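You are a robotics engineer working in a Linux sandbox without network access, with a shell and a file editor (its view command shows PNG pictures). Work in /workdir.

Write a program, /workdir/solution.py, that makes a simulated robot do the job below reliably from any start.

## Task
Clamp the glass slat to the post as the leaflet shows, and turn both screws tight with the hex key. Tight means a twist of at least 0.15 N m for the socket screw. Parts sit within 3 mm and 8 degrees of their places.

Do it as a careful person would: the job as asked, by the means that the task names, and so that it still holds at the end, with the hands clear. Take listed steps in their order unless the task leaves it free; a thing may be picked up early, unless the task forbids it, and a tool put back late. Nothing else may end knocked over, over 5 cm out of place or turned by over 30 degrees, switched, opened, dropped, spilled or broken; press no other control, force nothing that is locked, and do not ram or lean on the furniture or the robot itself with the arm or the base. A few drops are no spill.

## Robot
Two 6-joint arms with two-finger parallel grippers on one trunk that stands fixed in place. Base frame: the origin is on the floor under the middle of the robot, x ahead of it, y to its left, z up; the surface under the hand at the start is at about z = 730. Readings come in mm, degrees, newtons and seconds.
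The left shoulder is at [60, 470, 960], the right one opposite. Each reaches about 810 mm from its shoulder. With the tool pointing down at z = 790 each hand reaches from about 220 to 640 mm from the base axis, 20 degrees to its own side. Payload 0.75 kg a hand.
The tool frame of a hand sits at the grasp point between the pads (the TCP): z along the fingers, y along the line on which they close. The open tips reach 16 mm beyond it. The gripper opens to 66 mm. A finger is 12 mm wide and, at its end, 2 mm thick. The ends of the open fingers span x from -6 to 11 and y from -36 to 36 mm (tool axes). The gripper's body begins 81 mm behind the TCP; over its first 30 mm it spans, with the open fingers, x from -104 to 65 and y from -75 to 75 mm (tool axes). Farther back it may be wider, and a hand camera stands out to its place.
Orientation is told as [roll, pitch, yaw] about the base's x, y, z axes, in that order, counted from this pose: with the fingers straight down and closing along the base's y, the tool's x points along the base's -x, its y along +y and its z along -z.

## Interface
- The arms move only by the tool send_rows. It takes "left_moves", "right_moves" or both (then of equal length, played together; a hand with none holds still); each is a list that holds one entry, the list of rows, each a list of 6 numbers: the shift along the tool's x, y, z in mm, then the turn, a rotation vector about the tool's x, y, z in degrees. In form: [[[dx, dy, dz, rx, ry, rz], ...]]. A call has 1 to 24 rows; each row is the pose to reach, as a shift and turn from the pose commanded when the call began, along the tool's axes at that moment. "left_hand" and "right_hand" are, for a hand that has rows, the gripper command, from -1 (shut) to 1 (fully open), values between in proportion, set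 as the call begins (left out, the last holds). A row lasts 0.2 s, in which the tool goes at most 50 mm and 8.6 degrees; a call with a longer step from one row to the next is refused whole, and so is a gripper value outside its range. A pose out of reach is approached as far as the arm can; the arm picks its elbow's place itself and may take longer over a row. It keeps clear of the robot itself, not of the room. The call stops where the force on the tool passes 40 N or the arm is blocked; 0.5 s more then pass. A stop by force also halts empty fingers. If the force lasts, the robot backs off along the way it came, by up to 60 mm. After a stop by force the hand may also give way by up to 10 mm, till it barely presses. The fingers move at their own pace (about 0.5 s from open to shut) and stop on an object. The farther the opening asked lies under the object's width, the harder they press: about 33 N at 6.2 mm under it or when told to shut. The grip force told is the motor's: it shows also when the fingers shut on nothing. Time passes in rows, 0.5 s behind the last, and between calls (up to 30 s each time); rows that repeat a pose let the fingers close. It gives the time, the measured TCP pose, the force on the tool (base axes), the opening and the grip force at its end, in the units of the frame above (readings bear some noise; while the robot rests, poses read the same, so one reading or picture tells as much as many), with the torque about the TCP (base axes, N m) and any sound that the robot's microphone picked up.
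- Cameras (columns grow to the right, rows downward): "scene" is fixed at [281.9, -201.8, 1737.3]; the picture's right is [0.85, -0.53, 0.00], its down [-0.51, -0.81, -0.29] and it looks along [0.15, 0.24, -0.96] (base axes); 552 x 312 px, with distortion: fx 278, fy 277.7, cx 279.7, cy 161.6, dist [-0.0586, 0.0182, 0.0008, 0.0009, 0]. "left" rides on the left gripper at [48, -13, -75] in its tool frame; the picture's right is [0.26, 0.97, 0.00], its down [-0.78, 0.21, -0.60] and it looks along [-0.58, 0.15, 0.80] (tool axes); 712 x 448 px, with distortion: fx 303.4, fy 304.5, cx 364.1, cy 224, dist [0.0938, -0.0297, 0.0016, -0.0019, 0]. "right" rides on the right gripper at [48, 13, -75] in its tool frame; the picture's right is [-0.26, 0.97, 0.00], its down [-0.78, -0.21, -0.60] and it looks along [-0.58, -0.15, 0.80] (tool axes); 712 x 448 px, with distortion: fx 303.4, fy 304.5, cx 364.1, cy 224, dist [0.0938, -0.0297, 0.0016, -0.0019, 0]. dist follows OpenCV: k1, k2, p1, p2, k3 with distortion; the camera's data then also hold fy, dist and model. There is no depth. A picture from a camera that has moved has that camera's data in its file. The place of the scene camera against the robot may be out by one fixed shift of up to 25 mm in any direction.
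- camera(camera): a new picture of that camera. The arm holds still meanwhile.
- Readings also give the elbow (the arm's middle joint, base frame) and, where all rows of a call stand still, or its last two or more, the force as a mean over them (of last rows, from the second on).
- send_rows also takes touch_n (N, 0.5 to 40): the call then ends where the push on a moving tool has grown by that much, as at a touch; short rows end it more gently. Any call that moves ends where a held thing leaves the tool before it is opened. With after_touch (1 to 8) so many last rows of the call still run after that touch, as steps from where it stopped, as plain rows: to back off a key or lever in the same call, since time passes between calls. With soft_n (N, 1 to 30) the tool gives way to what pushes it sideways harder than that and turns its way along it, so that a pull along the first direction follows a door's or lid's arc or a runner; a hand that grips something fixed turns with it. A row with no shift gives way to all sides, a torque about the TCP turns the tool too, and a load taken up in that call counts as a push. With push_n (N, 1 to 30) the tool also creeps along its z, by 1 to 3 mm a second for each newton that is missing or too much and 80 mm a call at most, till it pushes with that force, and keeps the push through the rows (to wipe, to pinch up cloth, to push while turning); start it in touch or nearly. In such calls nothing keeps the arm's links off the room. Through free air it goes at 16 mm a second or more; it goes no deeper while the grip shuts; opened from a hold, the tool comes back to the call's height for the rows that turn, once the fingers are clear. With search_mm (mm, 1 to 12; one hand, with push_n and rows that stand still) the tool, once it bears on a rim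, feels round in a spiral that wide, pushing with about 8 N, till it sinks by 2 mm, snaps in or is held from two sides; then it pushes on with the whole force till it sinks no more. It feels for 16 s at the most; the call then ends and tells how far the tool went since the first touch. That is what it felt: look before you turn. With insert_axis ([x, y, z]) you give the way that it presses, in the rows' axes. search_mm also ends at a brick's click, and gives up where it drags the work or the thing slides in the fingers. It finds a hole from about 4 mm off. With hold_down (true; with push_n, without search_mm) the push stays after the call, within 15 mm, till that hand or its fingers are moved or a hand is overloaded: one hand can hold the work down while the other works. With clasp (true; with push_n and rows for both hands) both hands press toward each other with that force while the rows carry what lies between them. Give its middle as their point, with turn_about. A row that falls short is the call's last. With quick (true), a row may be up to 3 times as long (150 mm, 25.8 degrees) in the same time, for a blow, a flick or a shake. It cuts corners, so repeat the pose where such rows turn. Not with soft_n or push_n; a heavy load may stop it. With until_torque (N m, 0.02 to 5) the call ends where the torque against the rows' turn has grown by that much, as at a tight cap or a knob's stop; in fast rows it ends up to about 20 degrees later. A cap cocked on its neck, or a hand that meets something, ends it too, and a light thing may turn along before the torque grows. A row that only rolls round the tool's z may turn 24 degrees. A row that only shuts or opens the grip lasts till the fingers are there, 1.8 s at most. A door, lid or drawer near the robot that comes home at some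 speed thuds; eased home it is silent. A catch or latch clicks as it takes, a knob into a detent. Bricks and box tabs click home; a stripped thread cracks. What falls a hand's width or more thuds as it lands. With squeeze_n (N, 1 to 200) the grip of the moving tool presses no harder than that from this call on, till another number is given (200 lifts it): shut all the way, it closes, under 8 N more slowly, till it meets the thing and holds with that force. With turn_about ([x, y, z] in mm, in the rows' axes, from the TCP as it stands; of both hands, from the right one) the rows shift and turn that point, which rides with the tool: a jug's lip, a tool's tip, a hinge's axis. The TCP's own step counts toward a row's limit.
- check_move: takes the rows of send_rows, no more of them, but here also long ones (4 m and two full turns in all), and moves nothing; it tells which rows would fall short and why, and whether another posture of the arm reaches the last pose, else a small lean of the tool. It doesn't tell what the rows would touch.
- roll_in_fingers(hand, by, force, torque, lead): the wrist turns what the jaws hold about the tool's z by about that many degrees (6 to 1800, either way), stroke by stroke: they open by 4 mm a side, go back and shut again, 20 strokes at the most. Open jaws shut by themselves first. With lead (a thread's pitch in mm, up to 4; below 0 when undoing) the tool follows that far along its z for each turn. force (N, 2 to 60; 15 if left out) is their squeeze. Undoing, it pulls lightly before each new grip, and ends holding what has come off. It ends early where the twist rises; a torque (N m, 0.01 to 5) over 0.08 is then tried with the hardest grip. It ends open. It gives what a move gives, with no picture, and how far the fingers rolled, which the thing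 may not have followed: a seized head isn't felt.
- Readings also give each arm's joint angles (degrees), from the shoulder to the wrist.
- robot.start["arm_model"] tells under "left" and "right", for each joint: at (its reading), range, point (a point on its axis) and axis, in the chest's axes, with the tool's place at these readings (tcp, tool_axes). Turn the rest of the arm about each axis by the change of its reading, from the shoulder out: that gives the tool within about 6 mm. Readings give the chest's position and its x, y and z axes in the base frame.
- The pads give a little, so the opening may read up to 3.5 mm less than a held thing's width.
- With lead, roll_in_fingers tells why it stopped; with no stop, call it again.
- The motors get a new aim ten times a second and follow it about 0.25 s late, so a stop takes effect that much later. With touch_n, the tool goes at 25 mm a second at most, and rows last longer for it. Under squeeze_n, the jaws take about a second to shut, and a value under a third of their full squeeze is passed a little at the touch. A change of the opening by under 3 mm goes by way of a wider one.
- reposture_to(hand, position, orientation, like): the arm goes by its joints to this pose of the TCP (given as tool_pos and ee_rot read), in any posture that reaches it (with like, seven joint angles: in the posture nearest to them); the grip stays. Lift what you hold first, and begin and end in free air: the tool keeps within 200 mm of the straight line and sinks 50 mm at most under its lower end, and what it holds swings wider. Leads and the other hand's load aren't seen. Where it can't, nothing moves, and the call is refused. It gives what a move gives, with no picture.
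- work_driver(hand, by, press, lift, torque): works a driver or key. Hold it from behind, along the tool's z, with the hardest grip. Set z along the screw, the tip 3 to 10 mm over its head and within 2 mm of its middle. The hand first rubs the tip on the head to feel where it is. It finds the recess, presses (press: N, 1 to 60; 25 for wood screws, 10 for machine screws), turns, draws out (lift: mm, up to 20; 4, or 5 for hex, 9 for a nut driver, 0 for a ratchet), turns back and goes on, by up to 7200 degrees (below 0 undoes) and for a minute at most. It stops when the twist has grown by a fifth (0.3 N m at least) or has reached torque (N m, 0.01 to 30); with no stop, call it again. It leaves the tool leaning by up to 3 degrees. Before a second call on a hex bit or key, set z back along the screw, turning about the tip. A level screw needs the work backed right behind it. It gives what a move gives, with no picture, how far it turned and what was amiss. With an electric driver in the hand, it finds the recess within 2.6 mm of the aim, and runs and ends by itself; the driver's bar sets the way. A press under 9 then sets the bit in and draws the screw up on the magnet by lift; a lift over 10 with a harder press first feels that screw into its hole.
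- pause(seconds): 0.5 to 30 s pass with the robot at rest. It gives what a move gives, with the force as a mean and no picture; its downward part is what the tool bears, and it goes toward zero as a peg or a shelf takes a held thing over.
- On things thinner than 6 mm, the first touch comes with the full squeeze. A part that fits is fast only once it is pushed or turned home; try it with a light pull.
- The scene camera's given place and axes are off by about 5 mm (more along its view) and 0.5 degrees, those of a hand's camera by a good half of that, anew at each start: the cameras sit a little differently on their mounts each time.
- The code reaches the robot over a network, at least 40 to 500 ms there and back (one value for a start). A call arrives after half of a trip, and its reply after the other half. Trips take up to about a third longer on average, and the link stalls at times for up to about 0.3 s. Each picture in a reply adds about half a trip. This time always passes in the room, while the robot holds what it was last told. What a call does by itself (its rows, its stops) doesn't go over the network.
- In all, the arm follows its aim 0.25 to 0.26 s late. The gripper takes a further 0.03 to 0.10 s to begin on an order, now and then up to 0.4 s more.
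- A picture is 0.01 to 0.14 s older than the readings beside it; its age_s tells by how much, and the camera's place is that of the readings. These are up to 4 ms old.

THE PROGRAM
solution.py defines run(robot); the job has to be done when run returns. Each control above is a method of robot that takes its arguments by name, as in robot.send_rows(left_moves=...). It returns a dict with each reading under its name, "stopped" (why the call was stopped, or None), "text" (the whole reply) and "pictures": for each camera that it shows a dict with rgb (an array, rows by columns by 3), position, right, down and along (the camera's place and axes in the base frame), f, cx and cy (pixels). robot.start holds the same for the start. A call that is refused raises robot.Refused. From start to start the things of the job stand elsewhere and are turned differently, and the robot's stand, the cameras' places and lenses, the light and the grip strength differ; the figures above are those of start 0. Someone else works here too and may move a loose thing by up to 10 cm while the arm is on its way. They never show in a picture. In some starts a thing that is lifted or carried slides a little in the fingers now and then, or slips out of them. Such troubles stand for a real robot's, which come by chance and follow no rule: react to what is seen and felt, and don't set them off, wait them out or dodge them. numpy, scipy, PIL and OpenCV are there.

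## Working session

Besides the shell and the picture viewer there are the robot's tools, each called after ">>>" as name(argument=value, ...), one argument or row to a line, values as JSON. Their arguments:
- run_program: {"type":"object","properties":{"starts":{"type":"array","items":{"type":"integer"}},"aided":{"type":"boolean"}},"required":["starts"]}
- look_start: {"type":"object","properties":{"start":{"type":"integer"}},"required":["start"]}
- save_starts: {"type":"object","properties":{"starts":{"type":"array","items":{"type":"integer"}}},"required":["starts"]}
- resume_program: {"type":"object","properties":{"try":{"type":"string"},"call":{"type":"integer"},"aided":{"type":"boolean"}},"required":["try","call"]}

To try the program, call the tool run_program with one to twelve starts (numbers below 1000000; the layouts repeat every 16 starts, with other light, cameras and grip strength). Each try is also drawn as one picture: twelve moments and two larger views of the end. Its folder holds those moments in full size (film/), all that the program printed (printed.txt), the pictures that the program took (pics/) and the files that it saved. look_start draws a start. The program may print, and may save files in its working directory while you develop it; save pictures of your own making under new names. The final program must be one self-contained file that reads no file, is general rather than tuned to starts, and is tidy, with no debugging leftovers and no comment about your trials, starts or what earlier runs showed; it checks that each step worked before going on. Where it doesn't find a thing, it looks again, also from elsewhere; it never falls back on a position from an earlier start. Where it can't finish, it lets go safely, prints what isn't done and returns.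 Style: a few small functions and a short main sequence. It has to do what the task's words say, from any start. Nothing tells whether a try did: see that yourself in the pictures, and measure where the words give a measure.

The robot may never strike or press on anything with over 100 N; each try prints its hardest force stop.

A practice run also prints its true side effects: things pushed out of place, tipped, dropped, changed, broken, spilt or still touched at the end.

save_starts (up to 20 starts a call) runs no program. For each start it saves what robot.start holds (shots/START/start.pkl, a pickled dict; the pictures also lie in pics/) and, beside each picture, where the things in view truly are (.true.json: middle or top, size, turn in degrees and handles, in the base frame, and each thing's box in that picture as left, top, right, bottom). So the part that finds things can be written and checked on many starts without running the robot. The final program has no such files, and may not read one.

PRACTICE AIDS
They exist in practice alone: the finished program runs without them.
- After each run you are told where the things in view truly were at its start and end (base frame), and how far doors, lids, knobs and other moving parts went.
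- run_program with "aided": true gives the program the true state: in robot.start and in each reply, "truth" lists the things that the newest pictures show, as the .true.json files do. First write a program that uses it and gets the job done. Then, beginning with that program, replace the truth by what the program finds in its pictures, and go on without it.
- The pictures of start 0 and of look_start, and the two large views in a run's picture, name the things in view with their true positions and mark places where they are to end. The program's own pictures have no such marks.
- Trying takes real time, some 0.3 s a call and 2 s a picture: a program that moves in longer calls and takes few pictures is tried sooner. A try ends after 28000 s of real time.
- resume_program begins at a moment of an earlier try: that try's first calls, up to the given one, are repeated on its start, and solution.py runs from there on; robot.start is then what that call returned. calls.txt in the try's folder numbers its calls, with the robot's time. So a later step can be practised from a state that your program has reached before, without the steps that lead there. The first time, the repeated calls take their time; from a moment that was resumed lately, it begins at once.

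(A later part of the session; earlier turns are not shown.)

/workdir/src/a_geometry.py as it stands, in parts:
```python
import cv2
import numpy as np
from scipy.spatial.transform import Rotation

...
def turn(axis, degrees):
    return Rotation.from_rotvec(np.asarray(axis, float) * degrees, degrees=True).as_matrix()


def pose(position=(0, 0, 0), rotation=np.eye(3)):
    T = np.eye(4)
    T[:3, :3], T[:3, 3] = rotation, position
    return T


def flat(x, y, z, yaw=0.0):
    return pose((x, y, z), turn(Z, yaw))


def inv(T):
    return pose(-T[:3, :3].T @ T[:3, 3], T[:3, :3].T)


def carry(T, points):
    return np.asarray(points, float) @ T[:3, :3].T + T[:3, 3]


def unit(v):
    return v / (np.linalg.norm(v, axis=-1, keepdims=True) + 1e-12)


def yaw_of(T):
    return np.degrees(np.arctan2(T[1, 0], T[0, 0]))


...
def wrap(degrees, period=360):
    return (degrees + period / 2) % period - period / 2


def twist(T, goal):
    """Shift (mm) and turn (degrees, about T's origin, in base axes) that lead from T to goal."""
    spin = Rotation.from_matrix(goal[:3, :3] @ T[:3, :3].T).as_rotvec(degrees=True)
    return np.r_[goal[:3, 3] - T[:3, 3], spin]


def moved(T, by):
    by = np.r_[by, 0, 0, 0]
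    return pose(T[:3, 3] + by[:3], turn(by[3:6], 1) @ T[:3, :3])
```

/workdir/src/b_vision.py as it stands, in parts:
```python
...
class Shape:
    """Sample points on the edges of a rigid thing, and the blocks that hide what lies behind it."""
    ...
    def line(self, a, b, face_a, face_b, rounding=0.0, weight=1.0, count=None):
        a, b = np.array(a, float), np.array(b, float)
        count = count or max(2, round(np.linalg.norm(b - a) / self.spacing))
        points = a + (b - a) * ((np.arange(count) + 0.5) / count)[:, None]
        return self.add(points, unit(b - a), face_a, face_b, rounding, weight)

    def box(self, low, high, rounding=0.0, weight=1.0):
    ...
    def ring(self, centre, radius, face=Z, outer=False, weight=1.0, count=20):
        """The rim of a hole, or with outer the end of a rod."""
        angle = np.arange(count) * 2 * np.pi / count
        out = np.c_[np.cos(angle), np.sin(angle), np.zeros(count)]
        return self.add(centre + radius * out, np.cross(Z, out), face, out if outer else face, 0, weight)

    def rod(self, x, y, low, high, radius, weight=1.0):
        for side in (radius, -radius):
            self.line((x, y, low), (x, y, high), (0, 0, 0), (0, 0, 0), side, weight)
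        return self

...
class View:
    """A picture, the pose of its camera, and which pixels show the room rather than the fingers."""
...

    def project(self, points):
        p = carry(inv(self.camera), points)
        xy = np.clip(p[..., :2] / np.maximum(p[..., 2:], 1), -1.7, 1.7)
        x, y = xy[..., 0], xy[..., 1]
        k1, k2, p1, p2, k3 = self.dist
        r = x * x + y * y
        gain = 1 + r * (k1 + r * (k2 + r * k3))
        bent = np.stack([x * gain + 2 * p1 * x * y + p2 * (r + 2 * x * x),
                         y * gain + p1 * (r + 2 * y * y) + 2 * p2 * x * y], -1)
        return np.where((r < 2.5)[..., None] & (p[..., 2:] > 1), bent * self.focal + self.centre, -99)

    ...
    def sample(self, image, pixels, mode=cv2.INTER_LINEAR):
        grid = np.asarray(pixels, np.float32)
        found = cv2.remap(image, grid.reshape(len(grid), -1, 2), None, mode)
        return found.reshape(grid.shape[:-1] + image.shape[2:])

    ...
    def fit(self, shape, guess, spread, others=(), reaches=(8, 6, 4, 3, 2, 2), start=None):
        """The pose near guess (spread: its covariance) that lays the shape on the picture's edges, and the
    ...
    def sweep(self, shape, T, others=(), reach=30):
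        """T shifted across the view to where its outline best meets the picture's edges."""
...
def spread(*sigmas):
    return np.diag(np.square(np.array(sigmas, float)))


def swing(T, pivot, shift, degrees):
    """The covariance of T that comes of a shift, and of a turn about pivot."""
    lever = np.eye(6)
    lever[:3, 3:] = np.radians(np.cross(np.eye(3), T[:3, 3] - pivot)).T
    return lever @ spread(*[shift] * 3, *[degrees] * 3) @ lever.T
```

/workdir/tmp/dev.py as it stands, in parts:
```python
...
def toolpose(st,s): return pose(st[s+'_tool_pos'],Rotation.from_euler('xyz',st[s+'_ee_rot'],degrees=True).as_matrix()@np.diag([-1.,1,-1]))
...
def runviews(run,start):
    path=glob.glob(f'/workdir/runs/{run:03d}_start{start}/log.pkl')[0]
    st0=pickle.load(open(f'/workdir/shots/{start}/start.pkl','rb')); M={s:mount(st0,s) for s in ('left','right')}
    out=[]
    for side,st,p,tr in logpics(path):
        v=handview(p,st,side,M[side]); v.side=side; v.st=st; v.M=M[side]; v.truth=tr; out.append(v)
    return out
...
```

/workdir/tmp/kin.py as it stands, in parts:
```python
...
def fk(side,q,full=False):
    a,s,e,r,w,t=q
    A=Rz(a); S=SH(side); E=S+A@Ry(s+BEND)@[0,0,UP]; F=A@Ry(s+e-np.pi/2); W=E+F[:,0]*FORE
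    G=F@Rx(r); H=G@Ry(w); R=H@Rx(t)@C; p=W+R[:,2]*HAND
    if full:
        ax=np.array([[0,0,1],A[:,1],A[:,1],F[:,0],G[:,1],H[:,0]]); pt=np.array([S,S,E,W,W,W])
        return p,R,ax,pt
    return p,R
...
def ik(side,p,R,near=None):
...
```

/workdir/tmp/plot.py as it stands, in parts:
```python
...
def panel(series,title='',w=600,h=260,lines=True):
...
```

View /workdir/tmp/a.png

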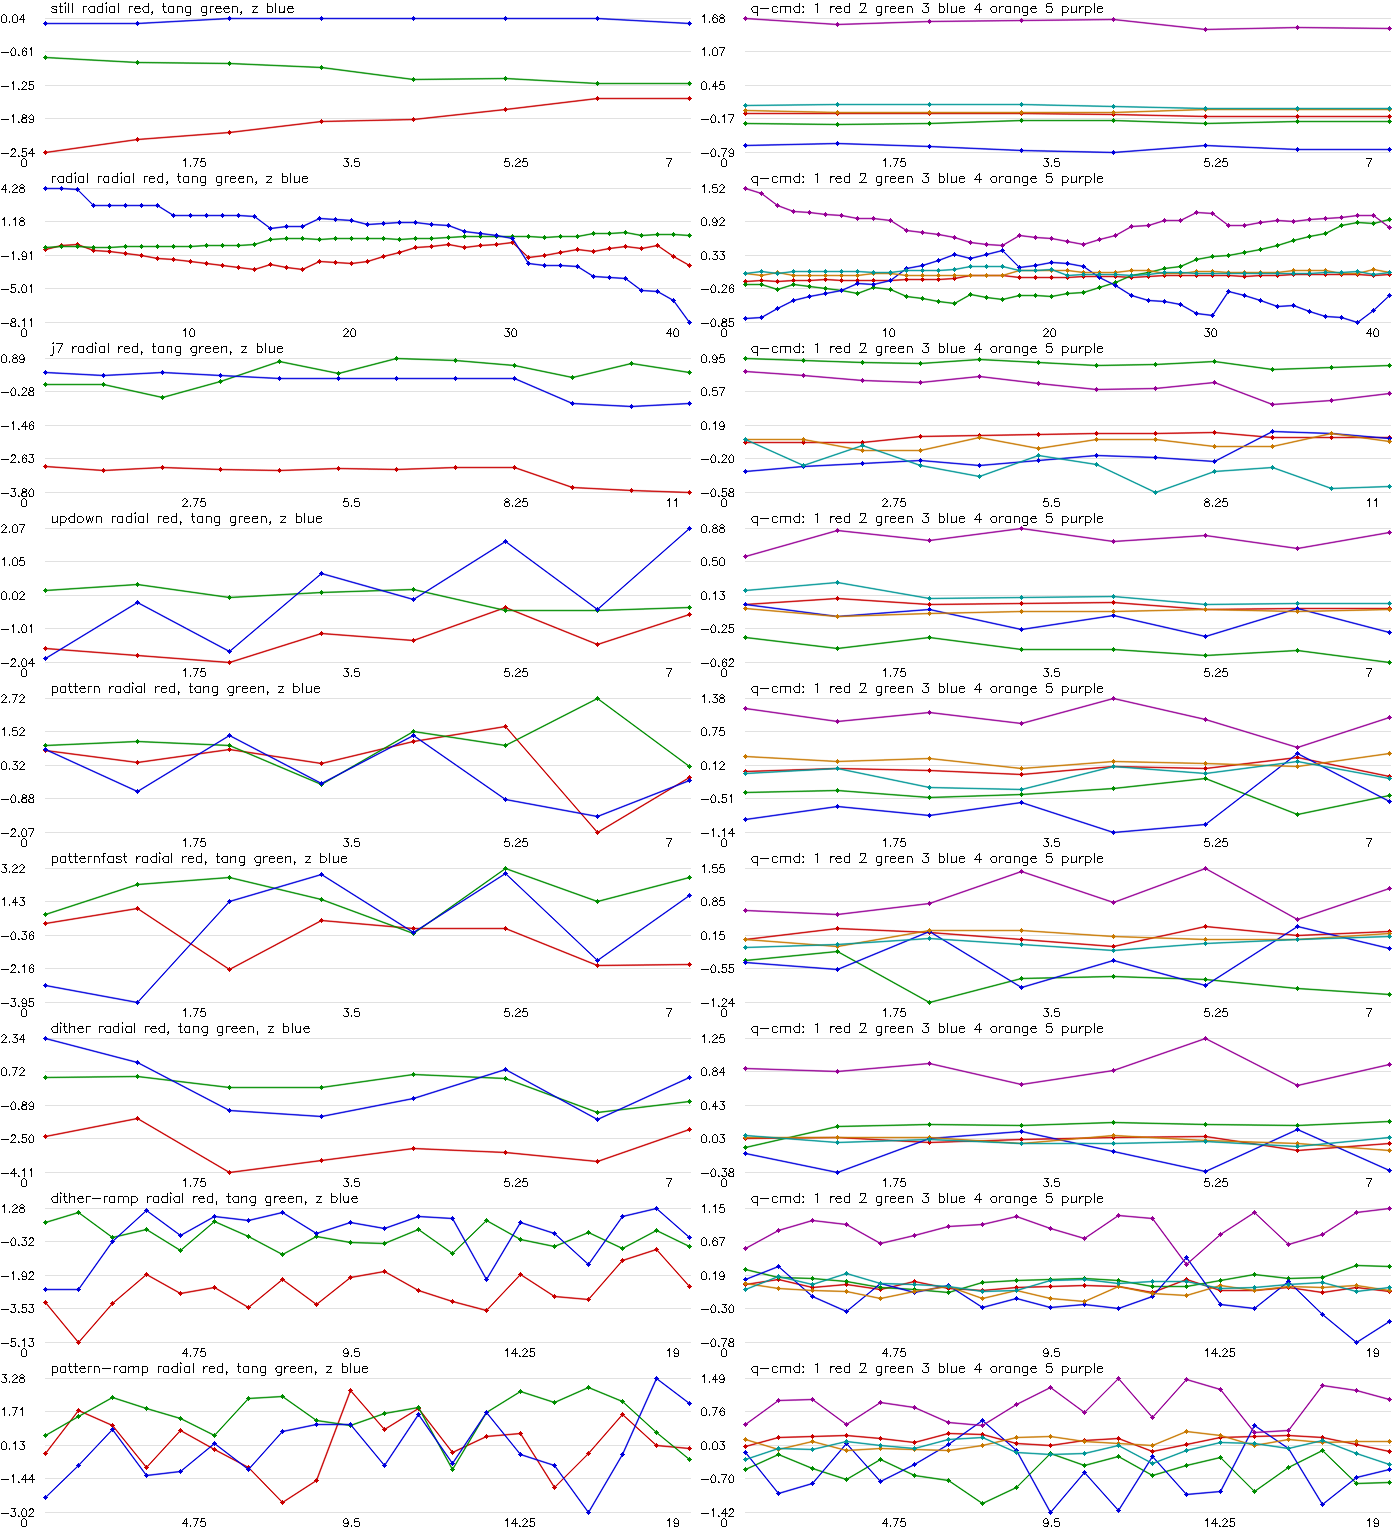

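```bash
cd /workdir/tmp; cat > an7.py <<'E'
from dev import *
import kin; from plot import panel
rows=[]
for f in sorted(glob.glob('/workdir/runs/00[789]*/log.pkl')):
    log=pickle.load(open(f,'rb')); last={}
    for n,k,o,note in log:
        if n!='send_rows' or note is None: continue
        side,c=note[:2]; A=toolpose(o,side); q=kin.ik(side,A[:3,3],A[:3,:3],c)
        if o['stopped'] or 'reach' in o['text']: last[side]='bad'
        if isinstance(last.get(side),str): continue
        if side in last and q is not None:
            p,R,ax,pt=kin.fk(side,q,True); g=[ax[j]@np.cross(p-R[:,2]*90-pt[j],-Z) for j in range(6)]; gw=[ax[j]@np.cross(pt[3]-pt[j],-Z) for j in range(6)]
            rows.append((f.split('/')[3],side,np.degrees(c-q),np.degrees(c-last[side]),np.array(g),np.array(gw),np.degrees(q)))
        last[side]=c
ims=[]
runs=sorted({r[0] for r in rows if r[0][:3]=='007'})
for j in range(6):
    ser=[]
    for sg in (1,-1):
        R=[r for r in rows if r[3][j]*sg>3.5]
        ser.append((np.array([r[4][j] if 0<j<5 else r[6][j] for r in R]),np.array([r[2][j] for r in R])))
        print(j,sg,len(R),np.median(ser[-1][1]).round(2),ser[-1][1].std().round(2),[(np.median([r[2][j] for r in R if r[0]==u] or [9]).round(2)) for u in runs])
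    ims.append(panel(ser,f'joint {j}: lag vs lever; red +, green -',600,300,False))
cv2.imwrite('a.png',np.vstack([np.hstack(ims[:3]),np.hstack(ims[3:])])[...,::-1])
E
python3 an7.py | sed 's/np.float64//g'; python3 - <<'E'
import pickle
for s in (0,3,6,15):
    st=pickle.load(open(f'/workdir/shots/{s}/start.pkl','rb')); print(st['chest position'],st['left_tool_pos'],st['right_tool_pos'],st['left_ee_rot'])
print(st['arm_model']['left'])
E
```

```text
0 1 35 0.14 0.11 [(0.13), (0.13), (0.2)]
0 -1 44 -0.15 0.11 [(-0.14), (-0.15), (-0.17)]
1 1 50 0.31 0.36 [(0.27), (0.54), (0.2)]
1 -1 59 -1.87 0.43 [(-1.81), (-1.67), (-2.09)]
2 1 52 0.79 0.42 [(0.74), (0.92), (0.97)]
2 -1 48 -0.08 0.54 [(-0.12), (-0.06), (-0.09)]
3 1 48 0.2 0.35 [(0.12), (0.3), (0.11)]
3 -1 46 -0.3 0.31 [(-0.56), (-0.11), (-0.23)]
4 1 52 -0.63 0.37 [(-0.63), (-1.03), (-0.54)]
4 -1 45 -1.14 0.35 [(-1.08), (-1.0), (-1.21)]
5 1 54 0.41 0.38 [(0.48), (0.3), (0.3)]
5 -1 53 -0.21 0.36 [(-0.21), (-0.15), (-0.21)]
[0.0, -0.0, 959.9] [410.4, 246.2, 993.9] [333.1, -120.3, 1046.2] [0.5, 0.5, -0.1]
[0.1, -0.0, 960.1] [350.4, 228.6, 1019.3] [332.0, -123.0, 1021.4] [0.4, 0.5, 0.0]
[0.0, 0.3, 960.0] [370.8, 193.6, 1029.4] [344.2, -83.1, 1030.6] [0.4, 0.5, 0.0]
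[0.1, 0.1, 960.0] [353.2, 15.2, 955.4] [386.9, -330.4, 1055.8] [0.7, 0.5, -0.1]
{'at': [57.18, 41.89, 0.0, 45.88, 0.05, 93.15, 57.03], 'range': [[-175.0, 175.0], [-104.0, 70.0], [0.0, 0.0], [2.0, 178.0], [-175.0, 175.0], [-105.0, 126.0], [-175.0, 175.0]], 'point': [[60.0, 470.0, -48.0], [60.0, 470.0, 0.0], [60.0, 470.0, 0.0], [192.6, 264.4, 183.6], [300.9, 96.5, 191.3], [355.1, 12.5, 195.2], [354.1, 13.9, 90.5]], 'axis': [[0.0, 0.0, -1.0], [0.8404, 0.542, 0.0], [0.0, 0.0, 0.0], [0.8404, 0.542, 0.0], [-0.5416, 0.8397, -0.0389], [0.8404, 0.542, -0.0009], [0.0095, -0.0131, 0.9999]], 'slides': [False, False, False, False, False, False, False], 'tcp': [353.2, 15.1, -4.5], 'tool_axes': [[-1.0, 0.0018, 0.0087], [0.0019, 0.9999, 0.013], [-0.0087, 0.0131, -0.9999]]}
```

View /workdir/tmp/a.png

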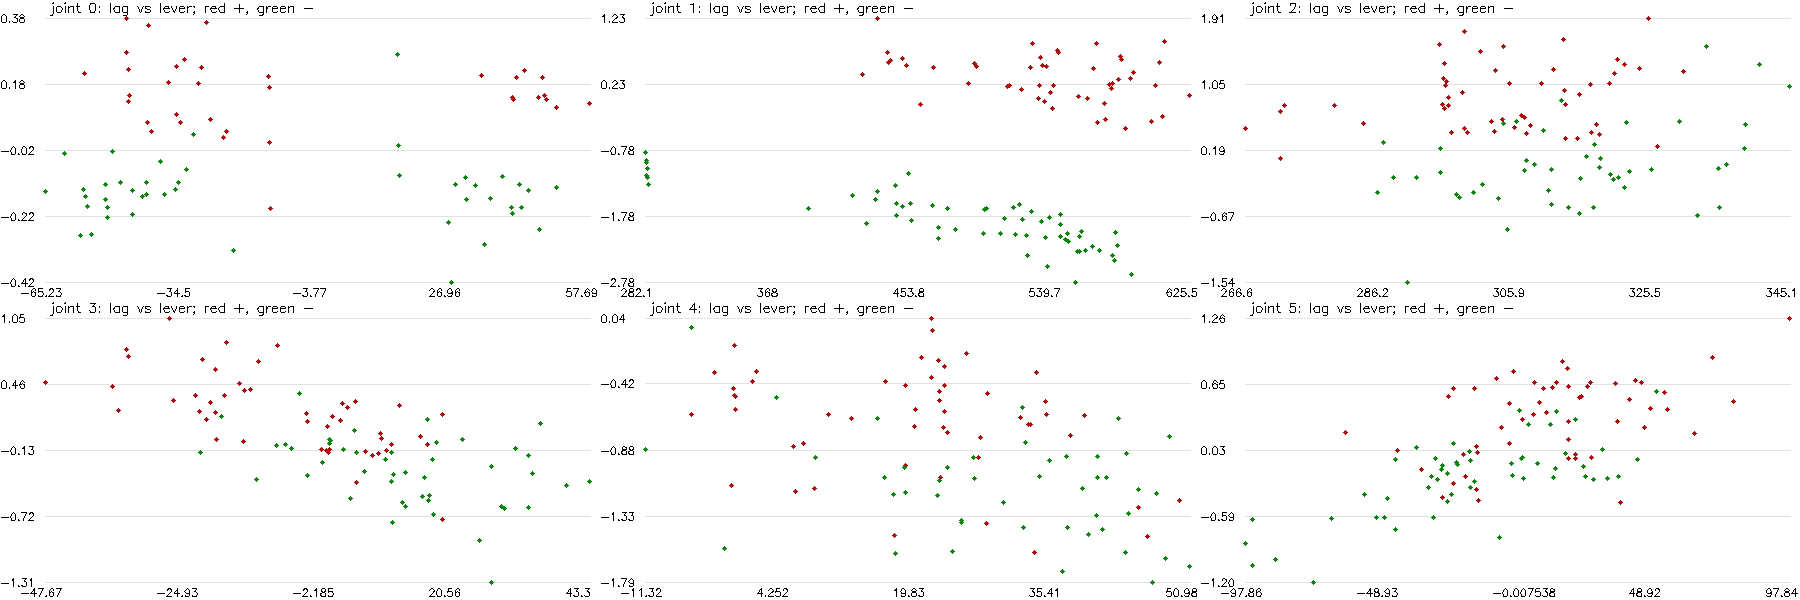

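```bash
cd /workdir/tmp; cat >> an7.py <<'E'
from scipy.optimize import least_squares
R=[r for r in rows if r[0][:3]=='007']; keys=sorted({r[:2] for r in R})
def res(x,out=False):
    e=[]
    for r in R:
        E=x[18+6*keys.index(r[:2]):][:6]; q=np.radians(r[6]); J=kin.jac(r[1],q); p,_=kin.fk(r[1],q)
        w=np.radians(E[3:]); dc=np.degrees(np.linalg.solve(J,np.r_[E[:3]+np.cross(w,p-[370,0,1000]),w]))
        sg=np.sign(r[3]); m=-x[:6]*r[4]/100+(x[6:12]+x[12:18]*abs(r[4])/100)*sg
        e.append(np.where(abs(r[3])>3.5,r[2]+dc-m,np.nan if out else 0))
    return np.array(e) if out else np.r_[np.ravel(e),x[18:]*0.02,x[:18]*0.05,x[[12,14,15,16,17]]*100]
s=least_squares(res,np.zeros(18+6*len(keys)),loss='soft_l1',f_scale=.3)
print(s.x[:18].reshape(3,6)); print(s.x[18:].reshape(-1,6)); print(np.nanstd(res(s.x,True),0))
E
python3 an7.py | tail -10
```

```text
[[ 0.    0.3   0.13  0.68  0.27  0.  ]
 [ 0.18  0.11  0.53  0.16  0.3   0.24]
 [-0.    0.22  0.    0.    0.    0.  ]]
[[ 0.73 -0.58  9.36 -0.23 -0.6  -0.06]
 [-0.29 -0.21 11.    0.44 -0.44  0.04]
 [ 0.1  -0.8  14.56 -0.68 -0.42 -0.14]
 [-0.82 -0.25  7.42  0.2  -0.55  0.22]
 [ 0.3  -0.73  9.18 -0.35 -0.38 -0.03]
 [-0.39  0.25 10.56  0.45 -0.4   0.11]]
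[0.1  0.19 0.3  0.17 0.25 0.19]
```

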